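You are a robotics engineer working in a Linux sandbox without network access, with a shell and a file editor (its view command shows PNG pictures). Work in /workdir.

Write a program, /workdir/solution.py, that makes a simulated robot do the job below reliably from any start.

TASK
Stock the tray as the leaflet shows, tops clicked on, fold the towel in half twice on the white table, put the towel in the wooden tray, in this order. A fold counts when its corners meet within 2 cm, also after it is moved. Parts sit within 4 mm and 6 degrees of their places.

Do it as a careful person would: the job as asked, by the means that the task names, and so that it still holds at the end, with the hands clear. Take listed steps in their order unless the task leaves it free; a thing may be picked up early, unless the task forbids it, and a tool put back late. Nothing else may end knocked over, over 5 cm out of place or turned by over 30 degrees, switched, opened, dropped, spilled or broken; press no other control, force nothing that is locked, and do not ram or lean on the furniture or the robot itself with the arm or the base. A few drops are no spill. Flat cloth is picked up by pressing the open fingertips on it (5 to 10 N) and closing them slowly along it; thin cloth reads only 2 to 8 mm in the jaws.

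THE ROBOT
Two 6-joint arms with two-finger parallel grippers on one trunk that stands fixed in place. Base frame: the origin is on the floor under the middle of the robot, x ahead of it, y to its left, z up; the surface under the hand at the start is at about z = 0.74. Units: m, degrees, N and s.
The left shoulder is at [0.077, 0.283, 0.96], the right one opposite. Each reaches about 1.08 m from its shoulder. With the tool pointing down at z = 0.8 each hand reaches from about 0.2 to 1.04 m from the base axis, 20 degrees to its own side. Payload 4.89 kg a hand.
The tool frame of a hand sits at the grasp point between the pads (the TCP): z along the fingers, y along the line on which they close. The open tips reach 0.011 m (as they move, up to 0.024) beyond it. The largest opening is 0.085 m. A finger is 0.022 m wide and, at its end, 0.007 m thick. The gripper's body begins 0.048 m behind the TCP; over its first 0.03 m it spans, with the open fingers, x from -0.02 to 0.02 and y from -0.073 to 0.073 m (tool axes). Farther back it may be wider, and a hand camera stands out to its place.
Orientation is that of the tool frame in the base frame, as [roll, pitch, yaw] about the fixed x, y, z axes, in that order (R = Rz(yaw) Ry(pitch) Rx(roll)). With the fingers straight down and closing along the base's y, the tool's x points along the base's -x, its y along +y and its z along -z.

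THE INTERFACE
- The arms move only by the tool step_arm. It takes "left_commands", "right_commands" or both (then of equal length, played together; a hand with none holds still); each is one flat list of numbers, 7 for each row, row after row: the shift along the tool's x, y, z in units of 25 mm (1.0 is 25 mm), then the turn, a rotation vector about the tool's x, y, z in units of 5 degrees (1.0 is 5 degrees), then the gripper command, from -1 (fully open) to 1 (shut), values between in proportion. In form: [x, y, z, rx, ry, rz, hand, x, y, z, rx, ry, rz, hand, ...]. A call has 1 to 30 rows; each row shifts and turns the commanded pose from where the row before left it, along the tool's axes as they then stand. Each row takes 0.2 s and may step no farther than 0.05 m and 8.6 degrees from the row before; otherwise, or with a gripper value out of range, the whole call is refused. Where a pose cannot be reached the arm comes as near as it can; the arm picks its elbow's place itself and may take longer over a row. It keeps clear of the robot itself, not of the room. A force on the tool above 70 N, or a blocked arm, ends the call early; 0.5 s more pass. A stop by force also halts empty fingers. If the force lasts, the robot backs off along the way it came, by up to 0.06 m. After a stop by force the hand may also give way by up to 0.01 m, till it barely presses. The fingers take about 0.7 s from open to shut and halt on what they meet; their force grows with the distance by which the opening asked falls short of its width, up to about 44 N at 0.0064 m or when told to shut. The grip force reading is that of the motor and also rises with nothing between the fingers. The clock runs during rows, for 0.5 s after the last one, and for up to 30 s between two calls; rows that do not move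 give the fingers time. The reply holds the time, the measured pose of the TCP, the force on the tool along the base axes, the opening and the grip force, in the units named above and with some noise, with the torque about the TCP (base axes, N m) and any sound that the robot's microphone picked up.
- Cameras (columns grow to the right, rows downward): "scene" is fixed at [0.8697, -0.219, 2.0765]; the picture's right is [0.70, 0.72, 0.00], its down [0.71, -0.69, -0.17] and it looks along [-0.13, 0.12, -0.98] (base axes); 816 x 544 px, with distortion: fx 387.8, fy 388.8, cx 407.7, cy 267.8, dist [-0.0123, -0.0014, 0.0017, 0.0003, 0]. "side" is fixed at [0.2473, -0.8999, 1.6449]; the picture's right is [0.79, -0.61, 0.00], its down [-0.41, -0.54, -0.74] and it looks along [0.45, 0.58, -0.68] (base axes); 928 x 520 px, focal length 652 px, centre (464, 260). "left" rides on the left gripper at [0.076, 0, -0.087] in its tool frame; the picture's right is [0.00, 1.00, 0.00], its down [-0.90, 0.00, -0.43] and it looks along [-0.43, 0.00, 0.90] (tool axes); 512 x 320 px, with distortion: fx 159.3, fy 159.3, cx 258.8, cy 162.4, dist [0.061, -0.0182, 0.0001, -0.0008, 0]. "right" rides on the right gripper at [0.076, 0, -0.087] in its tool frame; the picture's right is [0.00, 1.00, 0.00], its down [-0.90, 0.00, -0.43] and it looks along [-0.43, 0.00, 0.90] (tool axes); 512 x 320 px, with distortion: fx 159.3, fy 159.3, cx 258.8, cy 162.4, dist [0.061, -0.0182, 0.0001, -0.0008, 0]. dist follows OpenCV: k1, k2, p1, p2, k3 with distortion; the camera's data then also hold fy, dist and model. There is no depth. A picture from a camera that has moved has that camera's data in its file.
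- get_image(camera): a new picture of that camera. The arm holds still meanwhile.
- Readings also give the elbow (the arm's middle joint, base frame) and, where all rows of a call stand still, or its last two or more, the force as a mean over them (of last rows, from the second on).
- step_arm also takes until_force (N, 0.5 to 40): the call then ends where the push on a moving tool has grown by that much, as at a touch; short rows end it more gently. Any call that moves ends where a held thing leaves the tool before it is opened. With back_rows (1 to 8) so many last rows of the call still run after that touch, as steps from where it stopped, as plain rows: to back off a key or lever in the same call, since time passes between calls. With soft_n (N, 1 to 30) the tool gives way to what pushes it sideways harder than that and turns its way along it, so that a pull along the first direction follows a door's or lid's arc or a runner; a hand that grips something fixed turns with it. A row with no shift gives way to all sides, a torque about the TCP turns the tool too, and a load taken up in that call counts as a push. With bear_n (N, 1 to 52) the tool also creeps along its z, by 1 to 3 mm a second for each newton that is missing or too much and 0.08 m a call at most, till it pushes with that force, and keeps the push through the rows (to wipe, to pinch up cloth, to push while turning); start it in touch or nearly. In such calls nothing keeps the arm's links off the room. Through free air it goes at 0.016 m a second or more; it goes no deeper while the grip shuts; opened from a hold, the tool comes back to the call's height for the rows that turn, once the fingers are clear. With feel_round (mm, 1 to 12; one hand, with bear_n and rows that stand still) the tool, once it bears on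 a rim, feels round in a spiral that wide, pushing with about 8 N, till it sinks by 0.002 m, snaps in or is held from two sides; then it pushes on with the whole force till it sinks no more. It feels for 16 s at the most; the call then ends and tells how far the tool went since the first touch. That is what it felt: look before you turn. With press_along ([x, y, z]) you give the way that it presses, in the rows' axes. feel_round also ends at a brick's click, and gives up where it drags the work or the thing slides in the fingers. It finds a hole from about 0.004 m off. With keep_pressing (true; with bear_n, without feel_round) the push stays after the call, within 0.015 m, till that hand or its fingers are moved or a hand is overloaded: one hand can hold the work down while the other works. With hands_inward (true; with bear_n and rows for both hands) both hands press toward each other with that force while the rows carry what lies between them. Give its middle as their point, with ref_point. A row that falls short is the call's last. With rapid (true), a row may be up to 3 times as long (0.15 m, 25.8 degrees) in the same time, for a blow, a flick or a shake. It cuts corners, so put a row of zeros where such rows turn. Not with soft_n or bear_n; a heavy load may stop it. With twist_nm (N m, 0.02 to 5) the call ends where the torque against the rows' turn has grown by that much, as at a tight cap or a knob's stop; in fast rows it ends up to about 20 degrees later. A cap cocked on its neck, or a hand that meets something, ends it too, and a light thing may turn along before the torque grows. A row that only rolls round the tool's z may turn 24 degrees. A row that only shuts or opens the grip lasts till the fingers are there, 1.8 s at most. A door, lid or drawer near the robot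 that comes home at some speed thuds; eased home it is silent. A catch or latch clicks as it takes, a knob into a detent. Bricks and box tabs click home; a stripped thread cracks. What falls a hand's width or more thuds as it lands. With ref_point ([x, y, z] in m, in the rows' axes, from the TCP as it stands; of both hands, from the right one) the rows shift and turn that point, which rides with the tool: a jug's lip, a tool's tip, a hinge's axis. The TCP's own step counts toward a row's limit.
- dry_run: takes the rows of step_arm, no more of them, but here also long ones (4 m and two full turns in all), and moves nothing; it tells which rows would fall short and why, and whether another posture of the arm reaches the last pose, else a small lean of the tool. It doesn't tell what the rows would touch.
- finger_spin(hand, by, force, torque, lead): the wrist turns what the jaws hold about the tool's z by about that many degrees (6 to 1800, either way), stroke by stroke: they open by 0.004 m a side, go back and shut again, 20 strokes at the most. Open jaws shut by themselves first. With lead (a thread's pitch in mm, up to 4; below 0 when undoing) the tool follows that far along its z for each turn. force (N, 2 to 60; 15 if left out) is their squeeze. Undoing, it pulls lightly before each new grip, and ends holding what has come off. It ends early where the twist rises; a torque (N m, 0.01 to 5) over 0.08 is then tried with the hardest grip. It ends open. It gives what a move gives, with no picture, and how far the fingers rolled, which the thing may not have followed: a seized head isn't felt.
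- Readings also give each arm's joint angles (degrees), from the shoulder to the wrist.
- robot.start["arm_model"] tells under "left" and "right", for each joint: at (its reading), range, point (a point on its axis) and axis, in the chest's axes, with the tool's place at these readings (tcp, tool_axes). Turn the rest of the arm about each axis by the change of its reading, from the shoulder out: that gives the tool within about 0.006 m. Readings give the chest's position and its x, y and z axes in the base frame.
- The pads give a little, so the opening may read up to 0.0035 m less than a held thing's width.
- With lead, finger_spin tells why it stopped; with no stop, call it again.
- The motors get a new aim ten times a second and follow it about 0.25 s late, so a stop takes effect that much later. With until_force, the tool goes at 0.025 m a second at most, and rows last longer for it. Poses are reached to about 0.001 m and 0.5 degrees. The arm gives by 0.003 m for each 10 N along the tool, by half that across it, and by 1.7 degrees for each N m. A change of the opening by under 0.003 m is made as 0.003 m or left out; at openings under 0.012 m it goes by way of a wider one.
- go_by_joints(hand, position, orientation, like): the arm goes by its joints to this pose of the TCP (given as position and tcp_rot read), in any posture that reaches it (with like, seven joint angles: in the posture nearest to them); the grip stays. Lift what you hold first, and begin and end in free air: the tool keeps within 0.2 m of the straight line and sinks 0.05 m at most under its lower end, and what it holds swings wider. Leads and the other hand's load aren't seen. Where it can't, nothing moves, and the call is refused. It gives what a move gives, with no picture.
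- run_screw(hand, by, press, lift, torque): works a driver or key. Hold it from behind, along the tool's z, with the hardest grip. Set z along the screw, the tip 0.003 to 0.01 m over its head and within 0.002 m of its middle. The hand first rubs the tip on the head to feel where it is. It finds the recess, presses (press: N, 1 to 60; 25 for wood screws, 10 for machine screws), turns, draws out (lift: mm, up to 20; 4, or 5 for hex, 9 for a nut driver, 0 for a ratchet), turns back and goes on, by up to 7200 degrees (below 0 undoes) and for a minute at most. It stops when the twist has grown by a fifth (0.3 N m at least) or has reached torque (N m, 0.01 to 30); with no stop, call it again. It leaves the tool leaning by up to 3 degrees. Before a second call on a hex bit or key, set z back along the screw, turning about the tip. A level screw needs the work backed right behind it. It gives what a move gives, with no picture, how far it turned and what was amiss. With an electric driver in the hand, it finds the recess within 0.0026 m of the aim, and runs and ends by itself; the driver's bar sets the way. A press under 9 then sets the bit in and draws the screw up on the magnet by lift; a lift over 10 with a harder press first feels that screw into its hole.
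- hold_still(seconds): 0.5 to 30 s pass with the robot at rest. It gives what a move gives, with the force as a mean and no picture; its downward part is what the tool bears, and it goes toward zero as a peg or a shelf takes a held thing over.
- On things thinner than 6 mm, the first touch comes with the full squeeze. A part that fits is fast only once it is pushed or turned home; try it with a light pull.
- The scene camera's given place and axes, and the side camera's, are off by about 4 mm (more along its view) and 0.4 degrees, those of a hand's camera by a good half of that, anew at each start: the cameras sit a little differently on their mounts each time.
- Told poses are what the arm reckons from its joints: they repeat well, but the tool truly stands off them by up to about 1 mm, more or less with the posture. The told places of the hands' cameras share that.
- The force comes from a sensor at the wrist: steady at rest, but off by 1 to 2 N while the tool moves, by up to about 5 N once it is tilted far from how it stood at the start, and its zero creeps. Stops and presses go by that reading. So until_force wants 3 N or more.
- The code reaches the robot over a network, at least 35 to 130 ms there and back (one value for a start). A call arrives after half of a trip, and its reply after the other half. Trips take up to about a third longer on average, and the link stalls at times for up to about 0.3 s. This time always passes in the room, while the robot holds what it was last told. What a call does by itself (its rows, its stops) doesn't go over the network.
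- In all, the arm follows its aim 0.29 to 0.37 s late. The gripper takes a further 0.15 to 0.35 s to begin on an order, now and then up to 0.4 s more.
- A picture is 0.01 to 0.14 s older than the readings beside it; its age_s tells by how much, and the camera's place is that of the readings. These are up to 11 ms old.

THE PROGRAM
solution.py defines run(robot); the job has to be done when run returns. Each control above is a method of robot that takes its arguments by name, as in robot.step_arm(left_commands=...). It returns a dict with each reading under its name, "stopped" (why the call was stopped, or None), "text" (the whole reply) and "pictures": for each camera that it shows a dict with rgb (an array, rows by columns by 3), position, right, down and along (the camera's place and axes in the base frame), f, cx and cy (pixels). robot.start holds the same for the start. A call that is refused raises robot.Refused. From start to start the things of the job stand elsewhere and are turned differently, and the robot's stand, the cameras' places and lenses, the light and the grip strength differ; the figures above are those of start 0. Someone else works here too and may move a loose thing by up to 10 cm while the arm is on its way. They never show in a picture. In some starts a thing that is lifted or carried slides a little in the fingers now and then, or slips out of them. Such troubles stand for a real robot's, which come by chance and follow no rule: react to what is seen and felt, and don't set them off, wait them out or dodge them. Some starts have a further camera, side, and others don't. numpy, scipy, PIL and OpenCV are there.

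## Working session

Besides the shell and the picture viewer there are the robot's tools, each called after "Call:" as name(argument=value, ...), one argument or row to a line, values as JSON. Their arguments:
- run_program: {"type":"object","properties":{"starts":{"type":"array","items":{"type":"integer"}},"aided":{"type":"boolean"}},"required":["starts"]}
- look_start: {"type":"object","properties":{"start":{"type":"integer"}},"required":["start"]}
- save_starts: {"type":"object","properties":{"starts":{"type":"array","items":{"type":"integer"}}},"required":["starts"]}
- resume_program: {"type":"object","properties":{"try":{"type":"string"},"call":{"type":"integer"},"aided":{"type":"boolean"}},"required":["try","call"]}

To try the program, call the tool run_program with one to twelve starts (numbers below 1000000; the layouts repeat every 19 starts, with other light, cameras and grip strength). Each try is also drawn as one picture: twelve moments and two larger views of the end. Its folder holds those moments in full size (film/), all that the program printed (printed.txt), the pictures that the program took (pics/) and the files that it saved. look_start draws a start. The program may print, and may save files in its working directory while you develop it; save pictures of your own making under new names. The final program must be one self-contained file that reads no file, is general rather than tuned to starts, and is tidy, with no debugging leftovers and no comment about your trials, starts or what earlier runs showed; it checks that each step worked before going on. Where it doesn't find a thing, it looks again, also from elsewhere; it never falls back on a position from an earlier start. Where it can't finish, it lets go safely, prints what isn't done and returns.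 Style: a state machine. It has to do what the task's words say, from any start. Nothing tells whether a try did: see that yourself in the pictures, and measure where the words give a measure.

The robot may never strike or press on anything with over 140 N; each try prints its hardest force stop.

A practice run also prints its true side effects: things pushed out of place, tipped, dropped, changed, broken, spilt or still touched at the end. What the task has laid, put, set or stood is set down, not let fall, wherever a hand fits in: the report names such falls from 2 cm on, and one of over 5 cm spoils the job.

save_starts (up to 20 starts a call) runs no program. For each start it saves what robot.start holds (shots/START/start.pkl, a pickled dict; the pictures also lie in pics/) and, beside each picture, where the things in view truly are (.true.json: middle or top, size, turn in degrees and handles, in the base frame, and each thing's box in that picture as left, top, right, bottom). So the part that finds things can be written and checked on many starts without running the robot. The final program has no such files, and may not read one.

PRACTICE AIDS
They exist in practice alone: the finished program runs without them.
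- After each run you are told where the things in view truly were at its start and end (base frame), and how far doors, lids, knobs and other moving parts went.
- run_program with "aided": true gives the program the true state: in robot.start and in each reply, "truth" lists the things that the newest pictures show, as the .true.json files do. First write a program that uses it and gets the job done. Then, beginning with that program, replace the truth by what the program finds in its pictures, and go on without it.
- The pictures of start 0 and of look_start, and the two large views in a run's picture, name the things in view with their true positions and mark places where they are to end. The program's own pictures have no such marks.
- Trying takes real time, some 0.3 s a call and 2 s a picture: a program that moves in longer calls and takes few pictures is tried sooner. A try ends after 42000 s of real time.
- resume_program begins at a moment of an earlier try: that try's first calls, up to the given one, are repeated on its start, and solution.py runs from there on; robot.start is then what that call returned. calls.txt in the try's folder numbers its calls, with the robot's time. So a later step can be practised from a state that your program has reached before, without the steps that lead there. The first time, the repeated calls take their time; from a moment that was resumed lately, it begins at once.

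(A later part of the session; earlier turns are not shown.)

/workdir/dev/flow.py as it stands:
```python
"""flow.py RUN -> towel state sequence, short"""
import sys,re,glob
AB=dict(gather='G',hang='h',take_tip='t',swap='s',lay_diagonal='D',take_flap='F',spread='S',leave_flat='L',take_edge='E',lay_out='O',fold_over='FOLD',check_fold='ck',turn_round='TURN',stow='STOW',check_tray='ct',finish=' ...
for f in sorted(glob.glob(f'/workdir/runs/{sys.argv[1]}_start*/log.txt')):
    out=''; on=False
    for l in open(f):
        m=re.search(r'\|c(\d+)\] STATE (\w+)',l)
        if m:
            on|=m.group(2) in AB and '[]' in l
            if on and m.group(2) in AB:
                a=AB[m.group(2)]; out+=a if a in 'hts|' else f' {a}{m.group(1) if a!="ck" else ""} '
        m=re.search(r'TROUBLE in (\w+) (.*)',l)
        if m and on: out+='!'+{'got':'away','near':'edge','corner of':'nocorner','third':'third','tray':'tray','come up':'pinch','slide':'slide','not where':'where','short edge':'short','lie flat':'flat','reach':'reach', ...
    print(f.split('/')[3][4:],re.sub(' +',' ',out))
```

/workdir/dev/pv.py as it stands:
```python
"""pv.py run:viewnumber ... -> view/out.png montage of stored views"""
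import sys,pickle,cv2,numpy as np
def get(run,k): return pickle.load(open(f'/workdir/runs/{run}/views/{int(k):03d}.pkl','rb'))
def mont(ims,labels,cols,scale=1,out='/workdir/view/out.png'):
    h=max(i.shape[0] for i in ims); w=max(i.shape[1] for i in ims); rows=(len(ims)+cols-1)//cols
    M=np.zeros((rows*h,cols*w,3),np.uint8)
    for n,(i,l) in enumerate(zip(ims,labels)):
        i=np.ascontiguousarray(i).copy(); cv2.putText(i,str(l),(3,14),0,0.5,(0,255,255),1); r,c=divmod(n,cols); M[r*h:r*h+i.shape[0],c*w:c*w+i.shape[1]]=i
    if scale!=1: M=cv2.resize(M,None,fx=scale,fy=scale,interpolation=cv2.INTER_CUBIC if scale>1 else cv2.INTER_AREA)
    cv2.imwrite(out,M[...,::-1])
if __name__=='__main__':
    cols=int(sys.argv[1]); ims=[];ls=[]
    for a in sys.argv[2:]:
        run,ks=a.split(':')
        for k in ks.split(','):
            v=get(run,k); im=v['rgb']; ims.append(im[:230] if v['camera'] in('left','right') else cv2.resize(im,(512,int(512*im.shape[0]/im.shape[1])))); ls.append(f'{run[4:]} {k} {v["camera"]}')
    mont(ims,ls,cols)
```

```bash
cd /workdir && cat dev/src/c_parts.py && cat dev/hooks.py
```

```text
# ---------------------------------------------------------------- the parts

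DARK, PLAIN, SHINY = range(3)


class Shape:
    """A turned part, in mm. profile: rows of height, radius and the look from there on.
    marks: circles on it, as x, y, height, radius and 1 if they are darker inside, -1 if lighter, else 0.
    shade: the height below which its outline is unclear while it stands."""

    def __init__(self, profile, marks=(), shade=0):
        self.z, self.r = np.array(profile, float).T[:2] / 1000
        self.looks, self.height, self.shade = [row[2] for row in profile], self.z[-1], shade / 1000
        rims = [(0, 0, z, r, look == DARK, False) for z, r, look in profile]
        rows = []
        for x, y, z, r, sign, mark in rims + [(*m, True) for m in marks]:
            out = circle(int(4 + r) * (1 + mark))
            rows.append(np.c_[(out * r + [x, y, z]) / 1000, np.cross(UP, out), out * sign, np.full(len(out), mark)])
        self.circles = np.vstack(rows)

    def flanks(self, eye):
        """The silhouette lines seen from eye, and the streaks of light between them on metal."""
        rows = []
        for z0, z1, r0, r1, look in zip(self.z, self.z[1:], self.r, self.r[1:], self.looks):
            if z1 - z0 < 0.003:
                continue
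            count, slope = int((z1 - z0) / 0.004) + 1, (r1 - r0) / (z1 - z0)
            z = z0 + (z1 - z0) * (np.arange(count) + 0.5) / count
            r = r0 + slope * (z - z0)
            cosine = (r - slope * (z - eye[2])) / (np.hypot(*eye[:2]) + 1e-9)
            for share in (-1, -0.45, -0.15, 0.15, 0.45, 1) if look == SHINY else (-1, 1):
                a = np.arctan2(eye[1], eye[0]) + share * np.arccos(np.clip(cosine, -1, 1))
                out = np.c_[np.cos(a), np.sin(a), 0 * a]
                row = np.c_[out[:, :2] * r[:, None], z, out * slope + UP, out * (look == DARK), np.full(count, abs(share) < 1)]
                rows.append(row[np.abs(cosine) < 1])
        return rows

    def outline(self, foot, axes, view):
        """The silhouette and the marks that the part shows to this view."""
        eye = (view.position - foot) @ axes
        rows = np.vstack([self.circles] + self.flanks(eye))
        rows = rows[rows[:, 2] >= self.shade * (axes[2, 2] > 0.9)]
        steps = np.arange(-0.081, 0.082, 0.002)
        way = rows[:, None, :3] + unit(eye - rows[:, :3])[:, None] * steps[:, None]
        inside = np.hypot(way[..., 0], way[..., 1]) < np.interp(way[..., 2], self.z, self.r, 0, 0) - 0.0003
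        rows = rows[~(inside & ((steps > 0) | (rows[:, 9:] == 0))).any(axis=1)]
        return foot + rows[:, :3] @ axes.T, rows[:, 3:6] @ axes.T, rows[:, 6:9] @ axes.T


@dataclass
class Kind:
    shape: Shape
    count: int
    telling: float      # the height on it of what shows best from above
    tips: float         # the height of the fingertips when it is taken standing
    width: float        # what the jaws then read
    sure: float         # the agreement from which on it counts as seen


CRUET = Shape([(0, 20, DARK), (31, 20, PLAIN), (54, 20, DARK), (63, 19.7, DARK), (73, 18, DARK), (85, 10.5, DARK), (102, 10.5, DARK)],
              [(0, 0, 102, 7.2, 1)], shade=54)
SALT = Shape([(0, 20, PLAIN), (51, 20, PLAIN), (51.1, 16.8, PLAIN), (60, 16.8, PLAIN)], [(0, 0, 60, 13.6, 1), (0, 0, 60, 17, -1)])
PEPPER = Shape([(0, 20, DARK), (25, 20, DARK), (51, 20, DARK), (51.1, 16.8, DARK), (60, 16.8, DARK)], shade=25)
TOP = Shape([(0, 21, PLAIN), (12, 21, PLAIN), (17, 15.5, PLAIN)], [(x, y, 17, 1.5, 1) for x, y, _ in 8.2 * circle(6)] + [(0, 0, 0, 17.4, 0)])
POURER = Shape([(0, 6.8, DARK), (12, 7, DARK), (12.1, 11.5, SHINY), (21, 11, PLAIN), (21.1, 4, SHINY), (52, 2.2, PLAIN)],
               [(0, 0, 12, 7, 1)])
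KINDS = {"oil": Kind(CRUET, 1, 0.068, 0.044, 0.04, 0.4), "vinegar": Kind(CRUET, 1, 0.068, 0.044, 0.04, 0.4),
         "pepper": Kind(PEPPER, 1, 0.048, 0.03, 0.04, 0.35), "top": Kind(TOP, 2, 0.015, 0.003, 0.042, 0.35),
         "salt": Kind(SALT, 1, 0.06, 0.03, 0.04, 0.26), "pourer": Kind(POURER, 2, 0.006, 0.002, 0.022, 0.42)}
TINTS = {"oil": "oil", "vinegar": "vinegar", "pepper": "black", "pourer": "black"}


@dataclass(eq=False)
class Part:
    name: str
    foot: np.ndarray
    axes: np.ndarray
    score: float = 0.0

    @property
    def kind(self):
        return KINDS[self.name]

    @property
    def upright(self):
        return self.axes[2, 2] > 0.9

    @property
    def lying(self):
        return abs(self.axes[2, 2]) < 0.5

    def point(self, along):
        return self.foot + along * self.axes[:, 2]

    def middle(self):
        return self.point(0.016 if self.name == "pourer" else self.kind.shape.height / 2)

    def moved(self, pose, to):
        """The part as it is once the hand that holds it has gone from one pose to another."""
        R = to[1] @ pose[1].T
        return Part(self.name, to[0] + R @ (self.foot - pose[0]), R @ self.axes)

    def slices(self):
        shape = self.kind.shape
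        z = np.union1d(shape.z, np.arange(0, shape.height, 0.012))
        return np.c_[self.foot + z[:, None] * self.axes[:, 2], np.interp(z, shape.z, shape.r)]

    def posts(self):
        """Upright cylinders (x, y, radius, top) that hold the part."""
        x, y, z, r = self.slices().T
        return np.c_[x, y, r, z + r * np.hypot(*self.axes[:2, 2])]

    def spheres(self):
        """Small spheres on the part's skin."""
        rim = circle(6) @ self.axes.T
        return np.vstack([np.c_[s[:3] + max(s[3] - 0.004, 0) * rim, np.full(6, 0.004)] for s in self.slices()])


def resting(name, ground, fallen=False, step=10):
    """The poses (foot, axes) in which such a part may rest over a point of the ground; fallen: also on its side or head."""
    def lying(lean, height, along, step):
        turns = [turn(UP, yaw) @ turn(LEFT, lean) for yaw in range(0, 360, step)]
        return [(ground + height * UP - along * axes[:, 2], axes) for axes in turns]

    if name == "pourer":
        return lying(94, 0.0117, 0.006, step)
    if name == "top":
        return [(ground, turn(UP, yaw)) for yaw in range(0, 60, 10)] + [(ground + TOP.height * UP, turn(LEFT, 180))] * fallen
    return [(ground, np.eye(3))] + lying(90, 0.02, KINDS[name].shape.height / 2, 4) * fallen


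def best_pose(views, name, poses, shifts):
    """The part in the best of these poses, each tried at all shifts."""
    shape = KINDS[name].shape
    scores = np.array([np.mean([view.agreement(shape.outline(*pose, view), shifts) for view in views], 0) for pose in poses])
    i, k = np.unravel_index(scores.argmax(), scores.shape)
    return Part(name, poses[i][0] + shifts[k], poses[i][1], scores[i, k])


def fit_part(views, name, poses, reach):
    """The part that fits the views best within reach of these poses, slid and turned on the level."""
    if name in TINTS and name != "pourer" and len(poses) > 1:
        plain, views = views, [view.tinted(TINTS[name]) for view in views]
        part = best_pose(views, name, poses, square(reach, 0.002))
        if part.upright:
            return fit_part(plain, name, [(part.foot, part.axes)], 0.006)
        poses, reach = [(part.foot, part.axes)] * 2, 0.002
    part = best_pose(views, name, poses, square(reach, 0.0012))
    for reach, spread in ((0.0016, 7), (0.0006, 2.5)):
        pivot = part.point(0.007) if name == "pourer" else part.middle()
        turns = [turn(UP, a) for a in (np.linspace(-spread, spread, 5) if len(poses) > 1 else [0])]
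        part = best_pose(views, name, [(pivot + T @ (part.foot - pivot), T @ part.axes) for T in turns], square(reach, reach / 3))
    return part


def likeness(name, chart, view, lying=False):
    """For each cell, how much it looks as if such a part were there, and whether the view sees it."""
    colours, seen = chart.draw(view, TABLE_Z + (0.012 if name == "pourer" else 0.02 if lying else KINDS[name].telling))
    if name == "salt" and lying:
        score = 2 * chart.around(ramp(np.linalg.norm(slopes(colours * 200), axis=-1), 2, 8), 0.033)
        score *= ramp(chart.around(ramp(np.ptp(colours, axis=2), 0.2, 0.1) * ramp(colours.min(axis=2), 0.3, 0.5), 0.036), 0.75, 0.95)
    elif name in ("salt", "top"):
        gy, gx = np.moveaxis(slopes(colours * 200), -1, 0)
        x, y = np.moveaxis(chart.kernel(0.024), -1, 0)
        band, a = (np.hypot(x, y) > 0.011) & (np.hypot(x, y) < (0.02 if name == "salt" else 0.023)), 2 * np.arctan2(y, x)
        score = sum(cv2.filter2D(np.float32(d / (gx ** 2 + gy ** 2 + 4)), -1, np.float32(k * band / band.sum()))
                    for d, k in ((gx ** 2 - gy ** 2, np.cos(a)), (2 * gx * gy, np.sin(a))))
        score *= chart.around(ramp(colours.min(axis=2), 0.3, 0.5), 0.016)
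    else:
        tint = tints(colours)[TINTS[name]]
        radius = 0.0055 if name == "pourer" else 0.015
        score = chart.around(tint, radius) - chart.around(tint, radius + 0.016, radius + 0.007)
    return score, ramp(chart.around(seen, 0.025), 0.8, 1)


def blend(chart, views, measure):
    """The mean of measure(view) -> (values, seen) over the views, the steep ones counting most."""
    total, weights = 0, 0.1
    for view in views:
        values, seen = measure(view)
        slant = np.linalg.norm(chart.xy - view.position[:2], axis=-1) / (view.position[2] - TABLE_Z)
        weight = seen * np.exp(-(slant / 0.9) ** 2)
        total, weights = total + weight * values, weights + weight
    return total / weights


def candidates(name, chart, views, allowed, ground, fallen):
    """The likeliest places of such a part, each fitted to the two views that see it most steeply."""
    found = []
    for lying in {False, fallen and name not in ("pourer", "top")}:
        likely = blend(chart, views, lambda view: likeness(name, chart, view, lying))
        for level, xy in chart.peaks(np.where(allowed, likely, -1), KINDS[name].count + 3, 0.03):
            seeing = sorted((v for v in views if v.sees(at(xy, 0.77) + 0.02 * circle(6)).all()), key=lambda v: apart(v.position, xy))
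            if seeing and level > 0.15:
                reach = 0.004 if name == "pourer" else 0.034 if lying else 0.012
                part = fit_part(seeing[:2], name, resting(name, ground(xy), lying or fallen and name == "top", 20), reach)
                found.append((part.score + 0.6 * min(level, 0.3 if fallen else 1), part))
    best = []
    for _, part in sorted(found, key=lambda f: -f[0]):
        if chart.read(allowed, part.middle()) > 0 and all(apart(part.middle(), other.middle()) > 0.015 for other in best):
            best.append(part)
    return best


def towel_mask(chart, views, z):
    """Where the checked cloth lies."""
    def checks(view):
        colours, seen = chart.draw(view, z)
        red = np.uint8(tints(colours)["towel"] > 0.5)
        return cv2.morphologyEx(red, cv2.MORPH_CLOSE, chart.disc(0.025)), ramp(chart.around(seen, 0.015), 0.8, 1)

    mask = cv2.morphologyEx(np.uint8(blend(chart, views, checks) > 0.45), cv2.MORPH_OPEN, chart.disc(0.008))
    count, labels, stats, _ = cv2.connectedComponentsWithStats(mask)
    return labels == 1 + stats[1:, cv2.CC_STAT_AREA].argmax() if count > 1 else mask > 0


# ======== development hooks
import time as _time, pickle as _pickle, functools as _ft, os as _os, traceback as _tb
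_LOG = open('log.txt', 'w'); _T0 = _time.time(); _J = []; _N = [0]; _LIMIT = [4200]
def log(*a):
    print(f'[{_time.time()-_T0:.0f}|{_J[0].rig.reply["time"] if _J else 0:.0f}|c{_N[0]}]', *a, file=_LOG, flush=True)
def _mm(v): return np.round(np.array(v) * 1000, 1).tolist()
class _Robot:
    def __init__(s, r): s.r = r; s.start = r.start; s.truth = r.start.get('truth'); s.n = 0
    def __getattr__(s, k):
        f = getattr(s.r, k)
        def g(**kw):
            if _time.time() - _T0 > _LIMIT[0]: raise TimeoutError('dev time limit')
            r = f(**kw); _N[0] += 1
            if k == 'get_image':
                s.truth = r.get('truth'); s.n += 1
                return r
            extra = [l[:170] for l in r['text'].split('\n') if not l.startswith(('left_', 'right_', 'chest', 'time')) and 'joints allow' not in l and 'as was asked' not in l]
            opts = {a: b for a, b in kw.items() if 'commands' not in a and a != 'press_along'}
            hs = [h for h in HANDS if h + '_commands' in kw] or HANDS
            log('   ', k, len(kw.get(hs[0] + '_commands', [])) // 7, opts or '', *[f"{h[0].upper()} {_mm(r[h+'_position'])} F{r[h+'_contact_force']} w{r[h+'_width']*1000:.1f}" for h in hs], extra or '')
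            return r
        return g
    Refused = property(lambda s: s.r.Refused)
def _wrap(cls, name, after=None):
    f = getattr(cls, name)
    @_ft.wraps(f)
    def g(self, *a, **k):
        if after is None: log('STATE', name, getattr(self, 'steps', [])[:1])
        try: r = f(self, *a, **k)
        except Trouble as t:
            log('TROUBLE in', name, t); raise
        if after: after(self, r, *a, **k)
        return r
    setattr(cls, name, g)
_TN = {'oil': 'oil cruet', 'vinegar': 'vinegar cruet', 'salt': 'salt shaker', 'pepper': 'pepper shaker', 'top': 'shaker top', 'pourer': 'pourer'}
def _err(self, part):
    T = [t for t in (self.rig.robot.truth or []) if t['name'] == _TN[part.name] and 'centre' in t]
    if not T: return ''
    c = part.point(part.kind.shape.height / 2); t = min(T, key=lambda t: np.linalg.norm(c - t['centre']))
    return f"err {_mm(c - t['centre'])} tilt {t['tilt']}"
def _save_view(self, v, camera):
    k = self.rig.robot.n
    st = dict(v.__dict__); st['rgb'] = v.rgb.astype(np.uint8); st['free'] = v.free > 0; del st['slopes']
    st.update(camera=camera, poses={h: self.rig.pose(h) for h in HANDS}, widths={h: self.rig.width(h) for h in HANDS}, truth=self.rig.robot.truth)
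    _os.makedirs('views', exist_ok=True); _pickle.dump(st, open(f'views/{k:03d}.pkl', 'wb')); log('    view', k, camera)
_wrap(Worker, 'view', _save_view)
_wrap(Worker, 'examine', lambda s, r, hand, part, *a, **k: log('  examine', hand, part.name, r, _mm(part.foot), f'dir {bearing(part.axes[:,2]):.0f} score {part.score:.2f}', _err(s, part)))
_wrap(Worker, 'lower', lambda s, r, *a, **k: log('  lower', _mm(r)))
_wrap(Stocker, 'inventory', lambda s, r, views: log('  inventory', [(p.name, _mm(p.foot[:2]), round(float(p.score), 2)) for p in s.room.loose], 'tray', np.round(s.room.tray, 4), 'table', np.round(s.room.table, 4), {k: _mm(m) for k, m in s.mount.items()}))
def _towel():
    for t in _J[0].rig.robot.truth or []:
        if t['name'] == 'towel' and 'own_corners' in t: return np.array(t['own_corners'])
def _i(v): return np.round(np.array(v) * 1000).astype(int).tolist()
def _near(p):
    c = _towel()
    if c is None: return ''
    k = np.linalg.norm(c - p, axis=1).argmin(); return f'c{k} err {_i(p - c[k])}'
_wrap(Cloth, 'corner', lambda s, r, o: log('  corner', o, _i(r.point), r.pattern, 'flaw', r.flaw, _near(r.point)))
_wrap(Cloth, 'uppermost', lambda s, r, o, n, p: log('  uppermost', o, _i(r.point), _i(r.pattern), 'flaw', r.flaw, _near(r.point)))
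_wrap(Cloth, 'stacked', lambda s, r, o: log('  stacked', o, _i(r.point), _i(r.pattern), 'flaw', r.flaw, _near(r.point)))
_wrap(Cloth, 'flattened', lambda s, r, o, n, p: log('  flattened', o, _i(r), 'near', _i(n), _near(r)))
_wrap(Cloth, 'beyond', lambda s, r, *a: log('  beyond', _i(r)))
_wrap(ClothWorker, 'stretch', lambda s, r, most: log('  stretch', _i(r)))
_wrap(ClothWorker, 'pinch', lambda s, r, hand, p, *a: log('  pinch', hand, r, _i(p), _mm(s.rig.width(hand))))
_wrap(ClothWorker, 'scoop', lambda s, r, l: log('  scoop', r, [_mm(s.rig.width(h)) for h in HANDS]))
_le = lowest_end
def lowest_end(views, top):
    r = _le(views, top)
    if len(views) > 1: log('  lowest_end', r[0] is not None and (_i(r[0]), _i(top[2] - r[0][2]), _near(r[0])), _i(r[1]))
    return r
def _truth(self, *a):
    if not self.rig.robot.start.get('truth') and not _os.environ.get('PICS'): return
    for cam in ('scene', 'side'):
        if cam in self.rig.robot.start['pictures']:
            self.view(cam); c = _towel()
            if c is not None: break
    if c is None: return log('  TRUE none')
    hs = []
    for h in HANDS:
        if self.holds(h):
            d = c - self.tip(h); k = np.linalg.norm(d, axis=1).argmin(); hs.append(f'{h[0].upper()}:c{k}{_i(d[k] @ self.rig.pose(h)[1])}')
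    log('  TRUE', str(_i(c - self.spot(0))).replace(' ', ''), *hs)
_TOWEL = 'hang take_tip lay_diagonal take_flap spread leave_flat take_edge lay_out fold_over turn_round stow finish uncover'.split()
for _n in STATES:
    if _n in _TOWEL: _wrap(Job, _n, _truth)
    _wrap(Job, _n)
def _dump(job, name):
    room = dict(job.room.__dict__); room['loose'] = [p.__dict__ for p in room['loose']]; 
    rest = {k: v for k, v in job.__dict__.items() if k in ('fallen', 'grips', 'lines', 'holder', 'rounds', 'turns', 'folds', 'points', 'stack', 'neat')}
    cs = {k: {h: c.__dict__ for h, c in getattr(job, k).items()} for k in ('corners', 'under')}
    _pickle.dump(dict(room=room, mount=job.mount, steps=job.steps, opening=job.rig.opening, rest=rest, cs=cs), open(name, 'wb'))
def _load(job, name):
    d = _pickle.load(open(name, 'rb')); job.room = Room(None, None, None, None); job.room.__dict__.update(d['room'])
    job.room.loose = [Part(**p) for p in job.room.loose]
    job.mount, job.steps, job.rig.opening = d['mount'], d['steps'], d['opening']
    job.__dict__.update(d.get('rest', {}))
    for k, v in d.get('cs', {}).items(): setattr(job, k, {h: Corner(**c) for h, c in v.items()})
def _dumping(name):
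    f = getattr(Job, name)
    @_ft.wraps(f)
    def g(self):
        _dump(self, f'state_{_N[0]}.pkl'); return f(self)
    setattr(Job, name, g)
for _n in 'choose survey gather hang lay_diagonal spread take_edge lay_out check_fold turn_round stow'.split(): _dumping(_n)
def run(robot):
    job = Job(_Robot(robot)); _J.append(job)
    try: job.run()
    except Exception:
        log(_tb.format_exc()); print(_tb.format_exc()[-300:])
def _resume(robot, file, state, patience=1, prep=None):
    global PATIENCE
    PATIENCE = patience
    job = Job(_Robot(robot)); _J.append(job); _load(job, '/workdir/runs/' + file)
    job.rig.opening = {h: job.rig.width(h) if job.rig.width(h) > 0.012 else 0.0 for h in HANDS}
    if prep: prep(job)
    job.overview = getattr(job, state)
    try: job.run()
    except Exception:
        log(_tb.format_exc()); print(_tb.format_exc()[-300:])
def _auto(robot, cases, patience=1, prep=None):
    """cases: (run, call, state); picks the one whose time fits"""
    def when(run, call): return float(open(f'/workdir/runs/{run}/calls.txt').read().split('\n')[call - 1].split()[1])
    run, call, state = min(cases, key=lambda c: abs(when(*c[:2]) - robot.start['time']))
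    _resume(robot, f'{run}/state_{call}.pkl', state, patience, prep)
```

```bash
cd /workdir && python dev/flow.py 017; cat dev/at.py; cat dev/rng.sh; cat dev/ld.py
```

```text
start0  G251 htsht D289 F295 S305 L313 E317 E342 E367 E385 E403 E421 E439 !flat !flat | G443 htshtshtshtsht D525 F531 S541 L549 E553 !edge !edge | G557 !pinch | G566 !pinch | G575 !pinch 
start11  G285 httsht D336 F342 S352 L360 E364 !edge !edge | G368 htsht D405 F411 S421 L429 E433 !edge !edge | G437 htshtsht D489 F495 S505 L513 E517 O540 FOLD547 ck TURN559 E564 O580 FOLD587 ck E599 !edge !edge | G603 htsht D640 F646 S656 L664 E668 O691 FOLD698 ck TURN710 E715 O731 FOLD738 !edge !edge |htshtshtshtshtshtsht D848 F854 S864 L872 E876 O906 L914 E918 O934 FOLD941 ck TURN953 E958 O974 FOLD981 ck E993 STOW1009 
start14  G251 htshtsht D303 F309 S319 !away !away !away |ht D336 F342 S352 L360 E364 !edge !edge | G368 !pinch | G377 !pinch | G387 !pinch 
start15  G303 htshtshtshtsht D385 F391 S401 L409 E413 !edge !edge | G417 htshtshtsht D485 F491 S501 L509 E513 O536 FOLD543 ck TURN555 E560 O576 FOLD583 !edge !edge |htshtshtshtshtshtshtshtshtsht!nocorner !nocorner |htshtshtttsht D814 F820 !third !third |ht D848 F854 S869 L877 E881 O904 FOLD911 ck TURN923 
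start17  G261 htsht D298 F304 S314 L322 E326 !edge !edge | G330 htshtshtshtshtsht D427 F433 S443 !short !short |htshtshtshtshtshtshtshtshtsht!nocorner !nocorner |htshtshtshtsht D659 F665 S675 L683 E687 !edge !edge | G691 htsht D728 F734 S744 L752 E756 !edge !edge 
start18  G289 htshtshtsht D357 F363 S373 L381 E385 O408 L416 E420 E445 !slide !slide | G477 htsht D514 F520 !where !where |htshtsht D567 F573 S584 !short !short |htshtshtshtsht D662 F668 S678 L686 E690 !edge !edge | G694 htshtshtsht D761 F767 S777 L785 E789 O805 L813 E817 O840 L848 E852 O875 L883 E887 O903 L911 E915 O931 L939 E943 O959 L967 E971 !flat !flat 
start2  G252 htshtshtsht D319 F325 S335 L343 E347 O377 L385 E389 O405 FOLD412 L418 E422 !slide !slide | G454 htsht D491 F497 !third !third |ht D525 F531 S541 L549 E553 O569 FOLD576 ck TURN588 E593 O609 FOLD616 ck E628 STOW651 ct657 !tray | G662 htsht D699 F705 S715 L723 E727 !edge !edge | G731 htshtshtsht D799 F805 S815 L823 E827 !edge !edge 
start4  G244 htshtsht D297 F303 S313 !away !away !away |ht D330 F336 S346 !away !away !away |htsht D378 F384 S394 L402 E406 !edge !edge | G410 htsht D447 F453 S463 L471 E475 !edge !edge | G479 htshtshtshtshtshtshtshtshtsht!nocorner !nocorner 
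start5 
start7 
start8  G267 htsht D305 F311 S321 L329 E333 !edge !edge | G337 htsht D374 F380 S390 !away !away |ht D405 F411 S421 !away !away |htshtshtshtshtsht D511 F517 S527 L535 E539 |ht!reach !reach 
start9  G290 htsht D328 F334 S344 L352 E356 !edge !edge | G360 htsht D397 F403 S413 L421 !away !away |ht D436 sht D455 F461 S471 L479 !away !away |ht D494 F500 !third !third |ht D528 F534 S544 L552 E556 O579 FOLD586 ck TURN598 E603 O619 FOLD626 ck E638 STOW654 ct660 !tray 
"""at.py cols mode run:call,call -> views just after these calls. mode: top (first two hand views, rectified), scene (last fixed view before, rectified), raw"""
import sys,re; sys.path.insert(0,'/workdir/dev')
from ld import *
import pv,os
def views_of(run): return [(int(m.group(1)),int(m.group(2)),m.group(3)) for m in re.finditer(r'\|c(\d+)\]\s+view (\d+) (\w+)',open(f'/workdir/runs/{run}/log.txt').read())]
def lane(run,ks,step=float(os.environ.get('STEP',.00125)),box=eval(os.environ.get('BOX','(-.04,.36,-.2,.2)'))):
    J=state(states(run)[-1]); o=J.spot(0); vs=[view(run,k) for k in ks]
    ch=Chart(o[:2]+[box[0],box[2]],o[:2]+[box[1],box[3]],step); tot=0;W=1e-9
    for v in vs:
        col,seen=ch.draw(v,.743); w=(seen+1e-4)*(col.sum(2)>0)*np.exp(-(np.linalg.norm(ch.xy-v.position[:2],axis=-1)/.07)**2/4) if len(vs)>1 else np.ones_like(seen); tot=tot+col*w[...,None]; W=W+w[...,None]
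    im=np.ascontiguousarray(np.uint8(np.clip(tot/W*200,0,255))[::-1,::-1])
    t=[t for v in vs for t in (v.truth or []) if t['name']=='towel' and 'own_corners' in t]
    for i,p in enumerate(np.array(t[0]['own_corners']) if t else []):
        q=((p[:2]-ch.low)/step); q=(int(im.shape[1]-1-q[1]),int(im.shape[0]-1-q[0])); cv2.circle(im,q,3,(0,160,0),1); cv2.putText(im,str(i),(q[0]+4,q[1]+(i-1)*6),0,.4,(0,160,0),1)
    return im
if __name__=='__main__':
    ims=[];ls=[];mode=sys.argv[2]
    for a in sys.argv[3:]:
        run,cs=a.split(':'); V=views_of(run)
        for c in map(int,cs.split(',')):
            hand=[k for cc,k,cam in V if cc>c and cam in HANDS][:2]; fixed=[k for cc,k,cam in V if cc<=c and cam not in HANDS][-1:]
            if mode=='raw':
                for k in hand: ims.append(view(run,k).rgb.astype(np.uint8)); ls.append(f'{run[4:]} c{c} v{k}')
            else: ims.append(lane(run,hand if mode=='top' else fixed)); ls.append(f'{run[4:]} c{c}')
    pv.mont(ims,ls,int(sys.argv[1]))
#!/bin/bash
# rng.sh RUN A B [width]
awk -F'|c' -v A=$2 -v B=$3 '{split($2,a,"]"); if (a[1]>=A && a[1]<=B) print}' /workdir/runs/$1/log.txt | sed -E "s/'(stops so far|hardest press)[^']*',? ?//g; s/ \[\]$//; s/^\[[0-9]+\|/[/; s/ +/ /g" | cut -c1-${4:-200}
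import sys,pickle,glob,time; sys.path.insert(0,'/workdir/dev')
from core import *
import core
def state(f):
    d=pickle.load(open(f,'rb')); room=Room(None,None,None,None); room.__dict__.update(d['room']); room.loose=[Part(**p) for p in room.loose]; room.done=list(d['room'].get('placed',d['room'].get('done')))
    class J(Job):
        def __init__(s): s.fallen=set(); s.room=room; s.mount=d['mount']; s.steps=d['steps']
    return J()
def states(run): return sorted(glob.glob(f'/workdir/runs/{run}/state_*.pkl'),key=lambda f:int(f.split('_')[-1][:-4]))
def view(run,k):
    d=pickle.load(open(f'/workdir/runs/{run}/views/{int(k):03d}.pkl','rb')); v=View.__new__(View); v.__dict__.update(d)
    v.rgb=v.rgb.astype(np.float32); v.free=v.free.astype(np.float32); v.slopes=slopes(v.rgb); return v
```

```bash
cd /workdir && python dev/at.py 4 scene 017_start11:360,429,513,664 017_start9:352,552 017_start17:322,683 017_start4:402,471 017_start15:409,509 && dev/rng.sh 017_start11 336 368 260
```

```text
[710|c336] view 72 scene
[710|c336] TRUE [[264,61,356],[277,180,458],[245,61,761],[198,98,600]] L:c0[24, 0, -29] R:c2[26, 1, -13]
[710|c336] STATE lay_diagonal
[710|c337] step_arm 23 L [583.6, 225.3, 1164.5] F[0.2, -0.2, 0.4] w1.9 R [584.6, -162.9, 1164.5] F[-0.2, -0.4, -0.4] w1.9 
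[716|c338] step_arm 20 {'until_force': 3} L [584.6, 286.6, 1164.8] F[0.0, -1.2, 0.4] w1.9 R [585.5, -225.1, 1164.5] F[-0.7, 1.7, -0.8] w1.9 
[720|c339] step_arm 1 L [584.0, 285.0, 1164.9] F[0.1, -0.9, 0.7] w1.9 R [585.2, -222.7, 1164.4] F[-0.3, 1.1, -0.9] w1.9 
[721|c339] stretch 497
[721|c340] step_arm 12 L [450.3, 265.4, 1063.9] F[0.4, 0.0, 0.5] w1.9 R [449.8, -203.3, 1064.2] F[-0.3, 0.9, 0.1] w1.9 
[724|c341] step_arm 30 L [769.2, 265.3, 854.8] F[-0.2, 0.1, 0.5] w1.9 R [770.9, -201.8, 856.5] F[-1.0, 0.5, -0.3] w1.9 
[731|c342] view 73 scene
[731|c342] TRUE [[269,313,116],[140,162,4],[269,-190,101],[181,-54,1]] L:c0[24, 0, -30] R:c2[26, 0, -13]
[731|c342] STATE take_flap
[731|c343] view 74 left
[731|c344] view 75 right
[731|c345] step_arm 5 L [775.0, 264.4, 794.5] F[0.0, 0.1, 0.7] w1.9 R [774.4, -202.5, 794.6] F[-0.1, -0.2, -0.3] w1.9 
[733|c346] step_arm 2 R [774.4, -202.6, 794.6] F[-1.3, 0.0, -0.2] w40.0 
[735|c347] step_arm 9 R [718.1, 81.4, 940.7] F[-0.1, -0.4, -1.0] w40.0 
[737|c348] view 76 right
[737|c348] corner 168.0 [627, 132, 742] (0.0305, 0.039) flaw 0 c1 err [2, -1, -3]
[737|c349] step_arm 12 R [661.2, 124.1, 777.8] F[0.4, 0.1, 0.4] w36.8 
[740|c350] step_arm 5 {'until_force': 4} R [661.0, 125.5, 764.1] F[0.5, 0.1, 0.6] w36.8 
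[742|c351] step_arm 11 {'bear_n': 7} R [660.9, 125.7, 765.1] F[-1.9, -1.3, 8.0] w2.4 
[746|c351] pinch right True [661, 125, 742] 2.4
[746|c352] view 77 scene
[746|c352] TRUE [[275,313,56],[158,159,1],[281,-171,1],[179,-54,1]] L:c0[24, 1, -30] R:c1[-1, 18, -1]
[746|c352] STATE spread
[746|c353] step_arm 26 L [583.9, 67.2, 1254.0] F[0.0, 0.1, 0.5] w1.9 R [584.9, -124.7, 1250.8] F[0.1, 0.5, -0.5] w2.4 
[752|c354] step_arm 19 {'until_force': 3} L [584.2, 89.2, 1254.2] F[-0.1, -1.1, 0.5] w1.9 R [584.4, -146.8, 1250.6] F[-0.1, 1.5, -1.0] w2.4 
[754|c355] step_arm 1 L [583.7, 87.8, 1254.2] F[-0.1, 0.0, 0.5] w1.9 R [585.0, -145.2, 1250.7] F[-0.2, 0.6, -1.0] w2.4 
[755|c355] stretch 223
[755|c356] step_arm 11 L [449.8, 87.5, 1244.4] F[0.1, -0.3, 0.4] w1.9 R [449.9, -145.2, 1244.5] F[0.3, 0.5, -0.3] w2.4 
[758|c357] step_arm 30 L [602.3, 87.5, 874.6] F[-0.2, -0.3, 0.5] w1.9 R [600.9, -144.3, 875.3] F[-0.3, 0.0, -0.3] w2.4 
[764|c358] step_arm 13 L [769.5, 89.1, 792.9] F[-0.6, -0.4, 0.5] w1.9 R [768.4, -144.7, 793.5] F[0.0, 0.8, 0.0] w2.4 
[768|c359] step_arm 24 L [678.3, 87.3, 929.5] F[0.2, -0.2, 0.2] w1.9 R [678.2, -144.3, 928.8] F[0.2, 0.2, 0.4] w2.4 
[773|c360] view 78 scene
[773|c360] TRUE [[180,133,191],[180,-93,156],[45,-68,8],[130,-31,2]] L:c0[21, 0, -30] R:c1[-3, 20, 12]
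[773|c360] STATE leave_flat
[773|c361] step_arm 12 L [759.2, 87.7, 776.2] F[-0.5, -1.5, 1.1] w1.9 R [760.5, -145.4, 775.9] F[-0.7, 1.6, 0.0] w1.9 
[777|c362] step_arm 4 L [748.9, 78.7, 779.2] F[0.0, 0.2, 0.5] w30.1 R [748.8, -135.8, 779.1] F[0.2, -0.4, -0.4] w30.4 
[783|c363] step_arm 3 L [772.7, 78.2, 803.9] F[-0.5, 0.2, 0.2] w30.1 R [773.9, -135.8, 804.2] F[-0.2, 0.4, -1.0] w30.4 
[784|c364] view 79 scene
[784|c364] TRUE [[292,113,60],[254,-89,22],[53,-62,7],[139,-23,1]]
[784|c364] STATE take_edge
[784|c365] step_arm 9 L [591.4, 141.6, 940.1] F[0.2, -0.3, 0.6] w30.1 R [591.1, -198.3, 940.5] F[0.1, 0.6, -0.8] w30.4 
[787|c366] view 80 left
[787|c367] view 81 right
[787|c367] corner 135 [597, 33, 741] (0.0075, 0.015) flaw 1333 c3 err [-27, 85, 0]
[787|c367] corner 225 [537, -90, 741] (0.015, 0.039) flaw 0 c2 err [-1, 1, -6]
[787|c367] TROUBLE in take_edge the towel's near edge does not lie as it should
[787|c367] TROUBLE in take_edge the towel's near edge does not lie as it should
[787|c367] STATE regroup
[787|c368] step_arm 1 L [591.5, 141.4, 950.2] F[-0.7, 0.2, 0.5] w30.1 R [590.7, -198.3, 949.3] F[0.8, -1.1, -1.0] w30.4 
[788|c368] STATE gather
```

View /workdir/view/out.png

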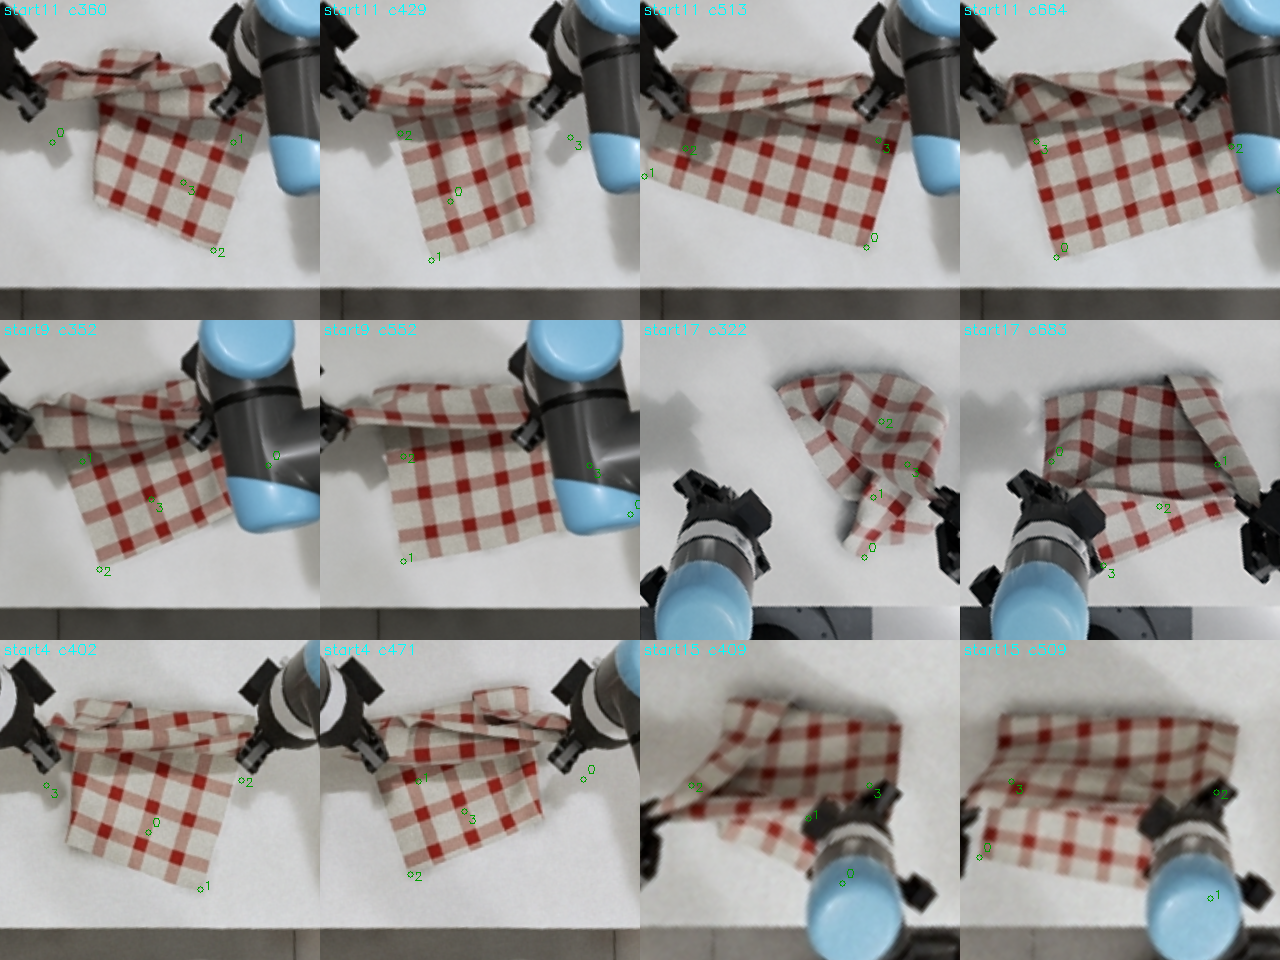

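```bash
cd /workdir && for s in 0 2 4 8 9 11 14 15 17 18; do echo -n "$s: "; grep -c "view [0-9]* side" runs/017_start$s/log.txt | tr '\n' ' '; ls runs/017_start$s/pics | grep -c side; done; ls shots | head -30; for s in $(ls shots); do echo -n "$s:$(ls shots/$s/pics | grep -c 'side.png') "; done; echo; dev/rng.sh 017_start15 555 584 230 | grep -v "view "
```

```text
0: 0 2
2: 0 2
4: 0 2
8: 0 2
9: 0 2
11: 0 2
14: 0 2
15: 0 2
17: 0 2
18: 0 2
0
1
10
11
12
13
14
15
16
17
18
2
3
4
5
6
7
8
9
0:1 1:1 10:1 11:1 12:1 13:1 14:1 15:1 16:1 17:1 18:1 2:1 3:1 4:1 5:1 6:1 7:1 8:1 9:1 
[1174|c555] uppermost 135 [528, 146, 744] [8, 30] flaw 0 c0 err [1, -1, 3]
[1174|c555] uppermost 225 [546, -149, 744] [30, 39] flaw 2 c2 err [4, -4, 3]
[1174|c555] STATE turn_round
[1174|c556] step_arm 8 L [567.1, 111.1, 779.5] F[0.3, -0.3, -0.1] w0.0 R [726.5, -100.9, 779.9] F[0.7, -0.9, -0.6] w0.0 
[1176|c557] step_arm 8 {'until_force': 3} L [567.3, 111.1, 766.4] F[0.4, 0.3, 0.5] w0.0 R [726.4, -101.0, 766.5] F[0.3, -1.0, 0.7] w0.0 
[1179|c558] step_arm 5 {'bear_n': 4} L [567.3, 111.1, 766.0] F[-0.1, 0.6, 4.3] w0.0 R [726.4, -101.0, 766.2] F[-0.4, -0.8, 4.0] w0.0 
[1180|c559] step_arm 30 {'bear_n': 4} L [825.1, 90.2, 766.2] F[-0.7, 2.4, 5.0] w0.0 R [604.1, -55.7, 766.1] F[1.1, -2.0, 4.1] w0.0 
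[1187|c560] TRUE [[327,113,3],[31,111,11],[34,112,1],[325,111,1]]
[1187|c560] STATE take_edge
[1187|c561] step_arm 9 L [640.2, 187.8, 937.9] F[0.9, -0.3, 0.3] w0.0 R [640.9, -152.9, 938.8] F[0.4, -1.1, -0.6] w0.0 
[1190|c563] stacked 135 [564, 128, 744] [31, 40] flaw 0.0 c2 err [-5, -1, 3]
[1190|c563] stacked 225 [564, -92, 744] [41, 40] flaw 0.0 c1 err [-1, -220, -7]
[1190|c564] step_arm 5 L [618.9, 98.4, 780.8] F[0.6, 0.0, -0.5] w0.0 R [619.0, -62.6, 779.7] F[0.1, -0.9, -0.3] w0.0 
[1191|c565] step_arm 8 {'until_force': 3} L [619.6, 98.1, 766.6] F[0.4, 0.2, 0.3] w0.0 R [619.2, -62.4, 766.4] F[0.5, -1.3, 1.2] w0.0 
[1193|c566] step_arm 5 {'bear_n': 4} L [619.8, 98.1, 766.3] F[-0.9, 0.9, 3.9] w0.0 R [619.2, -62.4, 766.1] F[0.2, -1.3, 3.8] w0.0 
[1195|c567] step_arm 6 {'bear_n': 4} L [571.0, 97.5, 766.2] F[0.9, 0.4, 2.5] w0.0 R [571.9, -63.3, 766.1] F[1.3, -0.9, 4.5] w0.0 
[1197|c568] step_arm 6 L [591.1, 186.0, 939.2] F[0.9, -0.5, -0.7] w0.0 R [592.3, -152.5, 938.9] F[0.1, -0.8, -0.1] w0.0 
[1199|c570] flattened 135 [516, 128, 744] near [517, 128, 744] c1 err [-1, 0, -2]
[1199|c570] flattened 225 [516, -93, 744] near [517, -93, 744] c1 err [-1, -221, -2]
[1199|c571] step_arm 15 L [520.3, 109.2, 775.2] F[0.4, -1.4, -0.2] w85.3 R [520.1, -74.0, 775.2] F[0.1, -2.4, 0.2] w85.3 
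[1202|c572] step_arm 4 L [548.0, 109.3, 741.5] F[0.5, -1.4, -0.9] w85.3 R [548.2, -73.9, 741.8] F[0.1, -2.4, 0.3] w85.3 
[1204|c573] step_arm 4 {'until_force': 4} L [555.2, 108.6, 743.0] F[1.5, -1.2, -0.7] w85.3 R [555.3, -73.0, 742.7] F[-0.3, -2.2, 0.2] w85.3 
[1206|c574] step_arm 8 L [565.3, 107.8, 786.3] F[1.8, -1.3, -0.7] w85.3 R [565.0, -73.8, 785.8] F[-0.1, -2.2, 0.4] w85.3 
[1208|c575] step_arm 9 L [524.6, 112.8, 770.4] F[1.4, -1.4, 2.4] w2.3 R [524.8, -77.2, 769.9] F[0.2, -2.5, 0.6] w2.3 
[1210|c575] scoop True [2.3, 2.3]
[1210|c576] TRUE [[272,119,2],[-13,106,34],[-8,108,27],[272,117,1]] L:c2[13, 0, -24] R:c1[-195, -2, 21]
[1210|c576] STATE lay_out
[1210|c577] step_arm 15 L [535.1, 113.4, 1095.7] F[0.0, 0.7, -1.8] w2.3 R [535.1, -78.5, 1096.7] F[0.4, -1.2, -1.0] w2.3 
[1214|c578] step_arm 6 {'until_force': 3} L [535.2, 117.1, 1096.0] F[0.4, -1.2, -1.7] w2.3 R [534.3, -82.1, 1097.0] F[0.8, 1.7, -0.6] w2.3 
[1215|c579] step_arm 1 L [535.6, 115.3, 1096.6] F[-0.2, 0.8, -1.1] w2.3 R [534.3, -80.1, 1096.8] F[0.7, -1.3, -0.8] w2.3 
[1216|c579] stretch 182
[1216|c580] step_arm 5 L [499.8, 115.3, 1097.0] F[0.3, 0.6, -0.9] w2.3 R [500.1, -79.9, 1097.2] F[0.6, -1.1, -0.4] w2.3 
[1218|c581] step_arm 30 L [774.5, 114.1, 792.6] F[-0.6, 0.8, -1.1] w2.3 R [773.8, -79.5, 790.8] F[0.8, -0.9, 0.0] w2.3 
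[1224|c582] step_arm 4 L [818.5, 114.3, 777.4] F[-0.5, 0.2, 1.7] w2.9 R [817.8, -79.8, 776.0] F[-0.1, -1.2, -0.1] w2.3 
[1226|c583] TRUE [[28,137,1],[284,107,41],[283,109,33],[21,127,7]] L:c2[12, 0, -24] R:c1[-198, -2, 24]
[1226|c583] STATE fold_over
[1226|c584] flattened 45.0 [851, 140, 744] near [843, 123, 744] c2 err [33, 14, -29]
[1226|c584] beyond [30, 23]
```

```bash
cd /workdir && dev/rng.sh 017_start11 587 603 230 | grep -v "view " | grep -v step_arm;  dev/rng.sh 017_start11 715 745 230 | grep -v "view " | grep -v step_arm; python dev/at.py 4 top 017_start15:576,580 017_start11:599,731,735 017_start18:420,425,440 017_start2:422,427,435,445
```

```text
[1241|c587] TRUE [[284,107,39],[29,126,3],[28,124,9],[283,108,36]] L:c3[6, -1, -26] R:c0[-202, 0, 27]
[1241|c587] STATE fold_over
[1241|c588] flattened 45.0 [806, 99, 744] near [794, 81, 744] c3 err [38, 20, -32]
[1241|c588] beyond [36, 19]
[1241|c589] flattened -45.0 [798, -126, 744] near [794, -139, 744] c3 err [30, -205, -32]
[1241|c589] beyond [29, -18]
[1245|c592] stacked 135 [509, 94, 744] [16, 42] flaw 0.2 c1 err [-6, -3, 1]
[1245|c592] stacked 225 [500, -130, 744] [44, 60] flaw 0.0 c2 err [-14, -225, -5]
[1253|c596] TRUE [[33,119,11],[30,126,2],[28,124,3],[32,119,6]]
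[1253|c596] STATE check_fold
[1257|c599] uppermost 135 [516, 95, 747] [32, 58] flaw 0 c3 err [-1, 5, 1]
[1257|c599] uppermost 225 [506, -131, 747] [58, 41] flaw 0 c3 err [-11, -221, 1]
[1257|c599] STATE take_edge
[1258|c602] stacked 135 [508, 91, 747] [32, 17] flaw 27.8 c2 err [-5, -4, 4]
[1258|c602] stacked 225 [499, -131, 747] [20, 42] flaw 55.0 c3 err [-18, -221, 1]
[1258|c602] TROUBLE in take_edge the towel's near edge does not lie as it should
[1258|c602] TROUBLE in take_edge the towel's near edge does not lie as it should
[1258|c602] STATE regroup
[1259|c603] STATE gather
[1487|c715] TRUE [[326,111,1],[30,108,4],[33,105,1],[325,106,1]]
[1487|c715] STATE take_edge
[1490|c718] stacked 135 [517, 79, 744] [32, 39] flaw 0.0 c1 err [2, 0, 0]
[1490|c718] stacked 225 [517, -143, 744] [40, 40] flaw 0.0 c2 err [-1, -219, 3]
[1500|c725] flattened 135 [466, 80, 744] near [465, 81, 744] c1 err [2, -1, 3]
[1500|c725] flattened 225 [465, -140, 744] near [464, -140, 744] c2 err [-3, -219, 7]
[1512|c730] scoop True [2.9, 2.4]
[1512|c731] TRUE [[272,118,1],[-12,102,34],[-5,106,24],[272,112,1]] L:c2[14, 0, -20] R:c1[-192, -2, 22]
[1512|c731] STATE lay_out
[1518|c734] stretch 182
[1528|c738] TRUE [[32,138,7],[286,106,40],[286,110,29],[26,125,3]] L:c2[14, 0, -20] R:c1[-195, -3, 24]
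[1528|c738] STATE fold_over
[1528|c739] flattened 45.0 [794, 101, 744] near [796, 77, 744] c2 err [23, 20, -25]
[1528|c739] beyond [22, 28]
[1528|c740] flattened -45.0 [787, -125, 744] near [794, -133, 744] c1 err [16, -202, -36]
[1528|c740] beyond [18, -22]
[1532|c743] stacked 135 [505, 107, 744] [33, 59] flaw 66.0 c3 err [-8, 11, 1]
[1532|c743] stacked 225 [477, -120, 744] [25, 55] flaw 121.2 c3 err [-36, -216, 1]
[1532|c743] TROUBLE in fold_over the towel's near edge does not lie as it should
[1532|c743] TROUBLE in fold_over the towel's near edge does not lie as it should
[1532|c743] STATE regroup
[1535|c745] STATE hang
```

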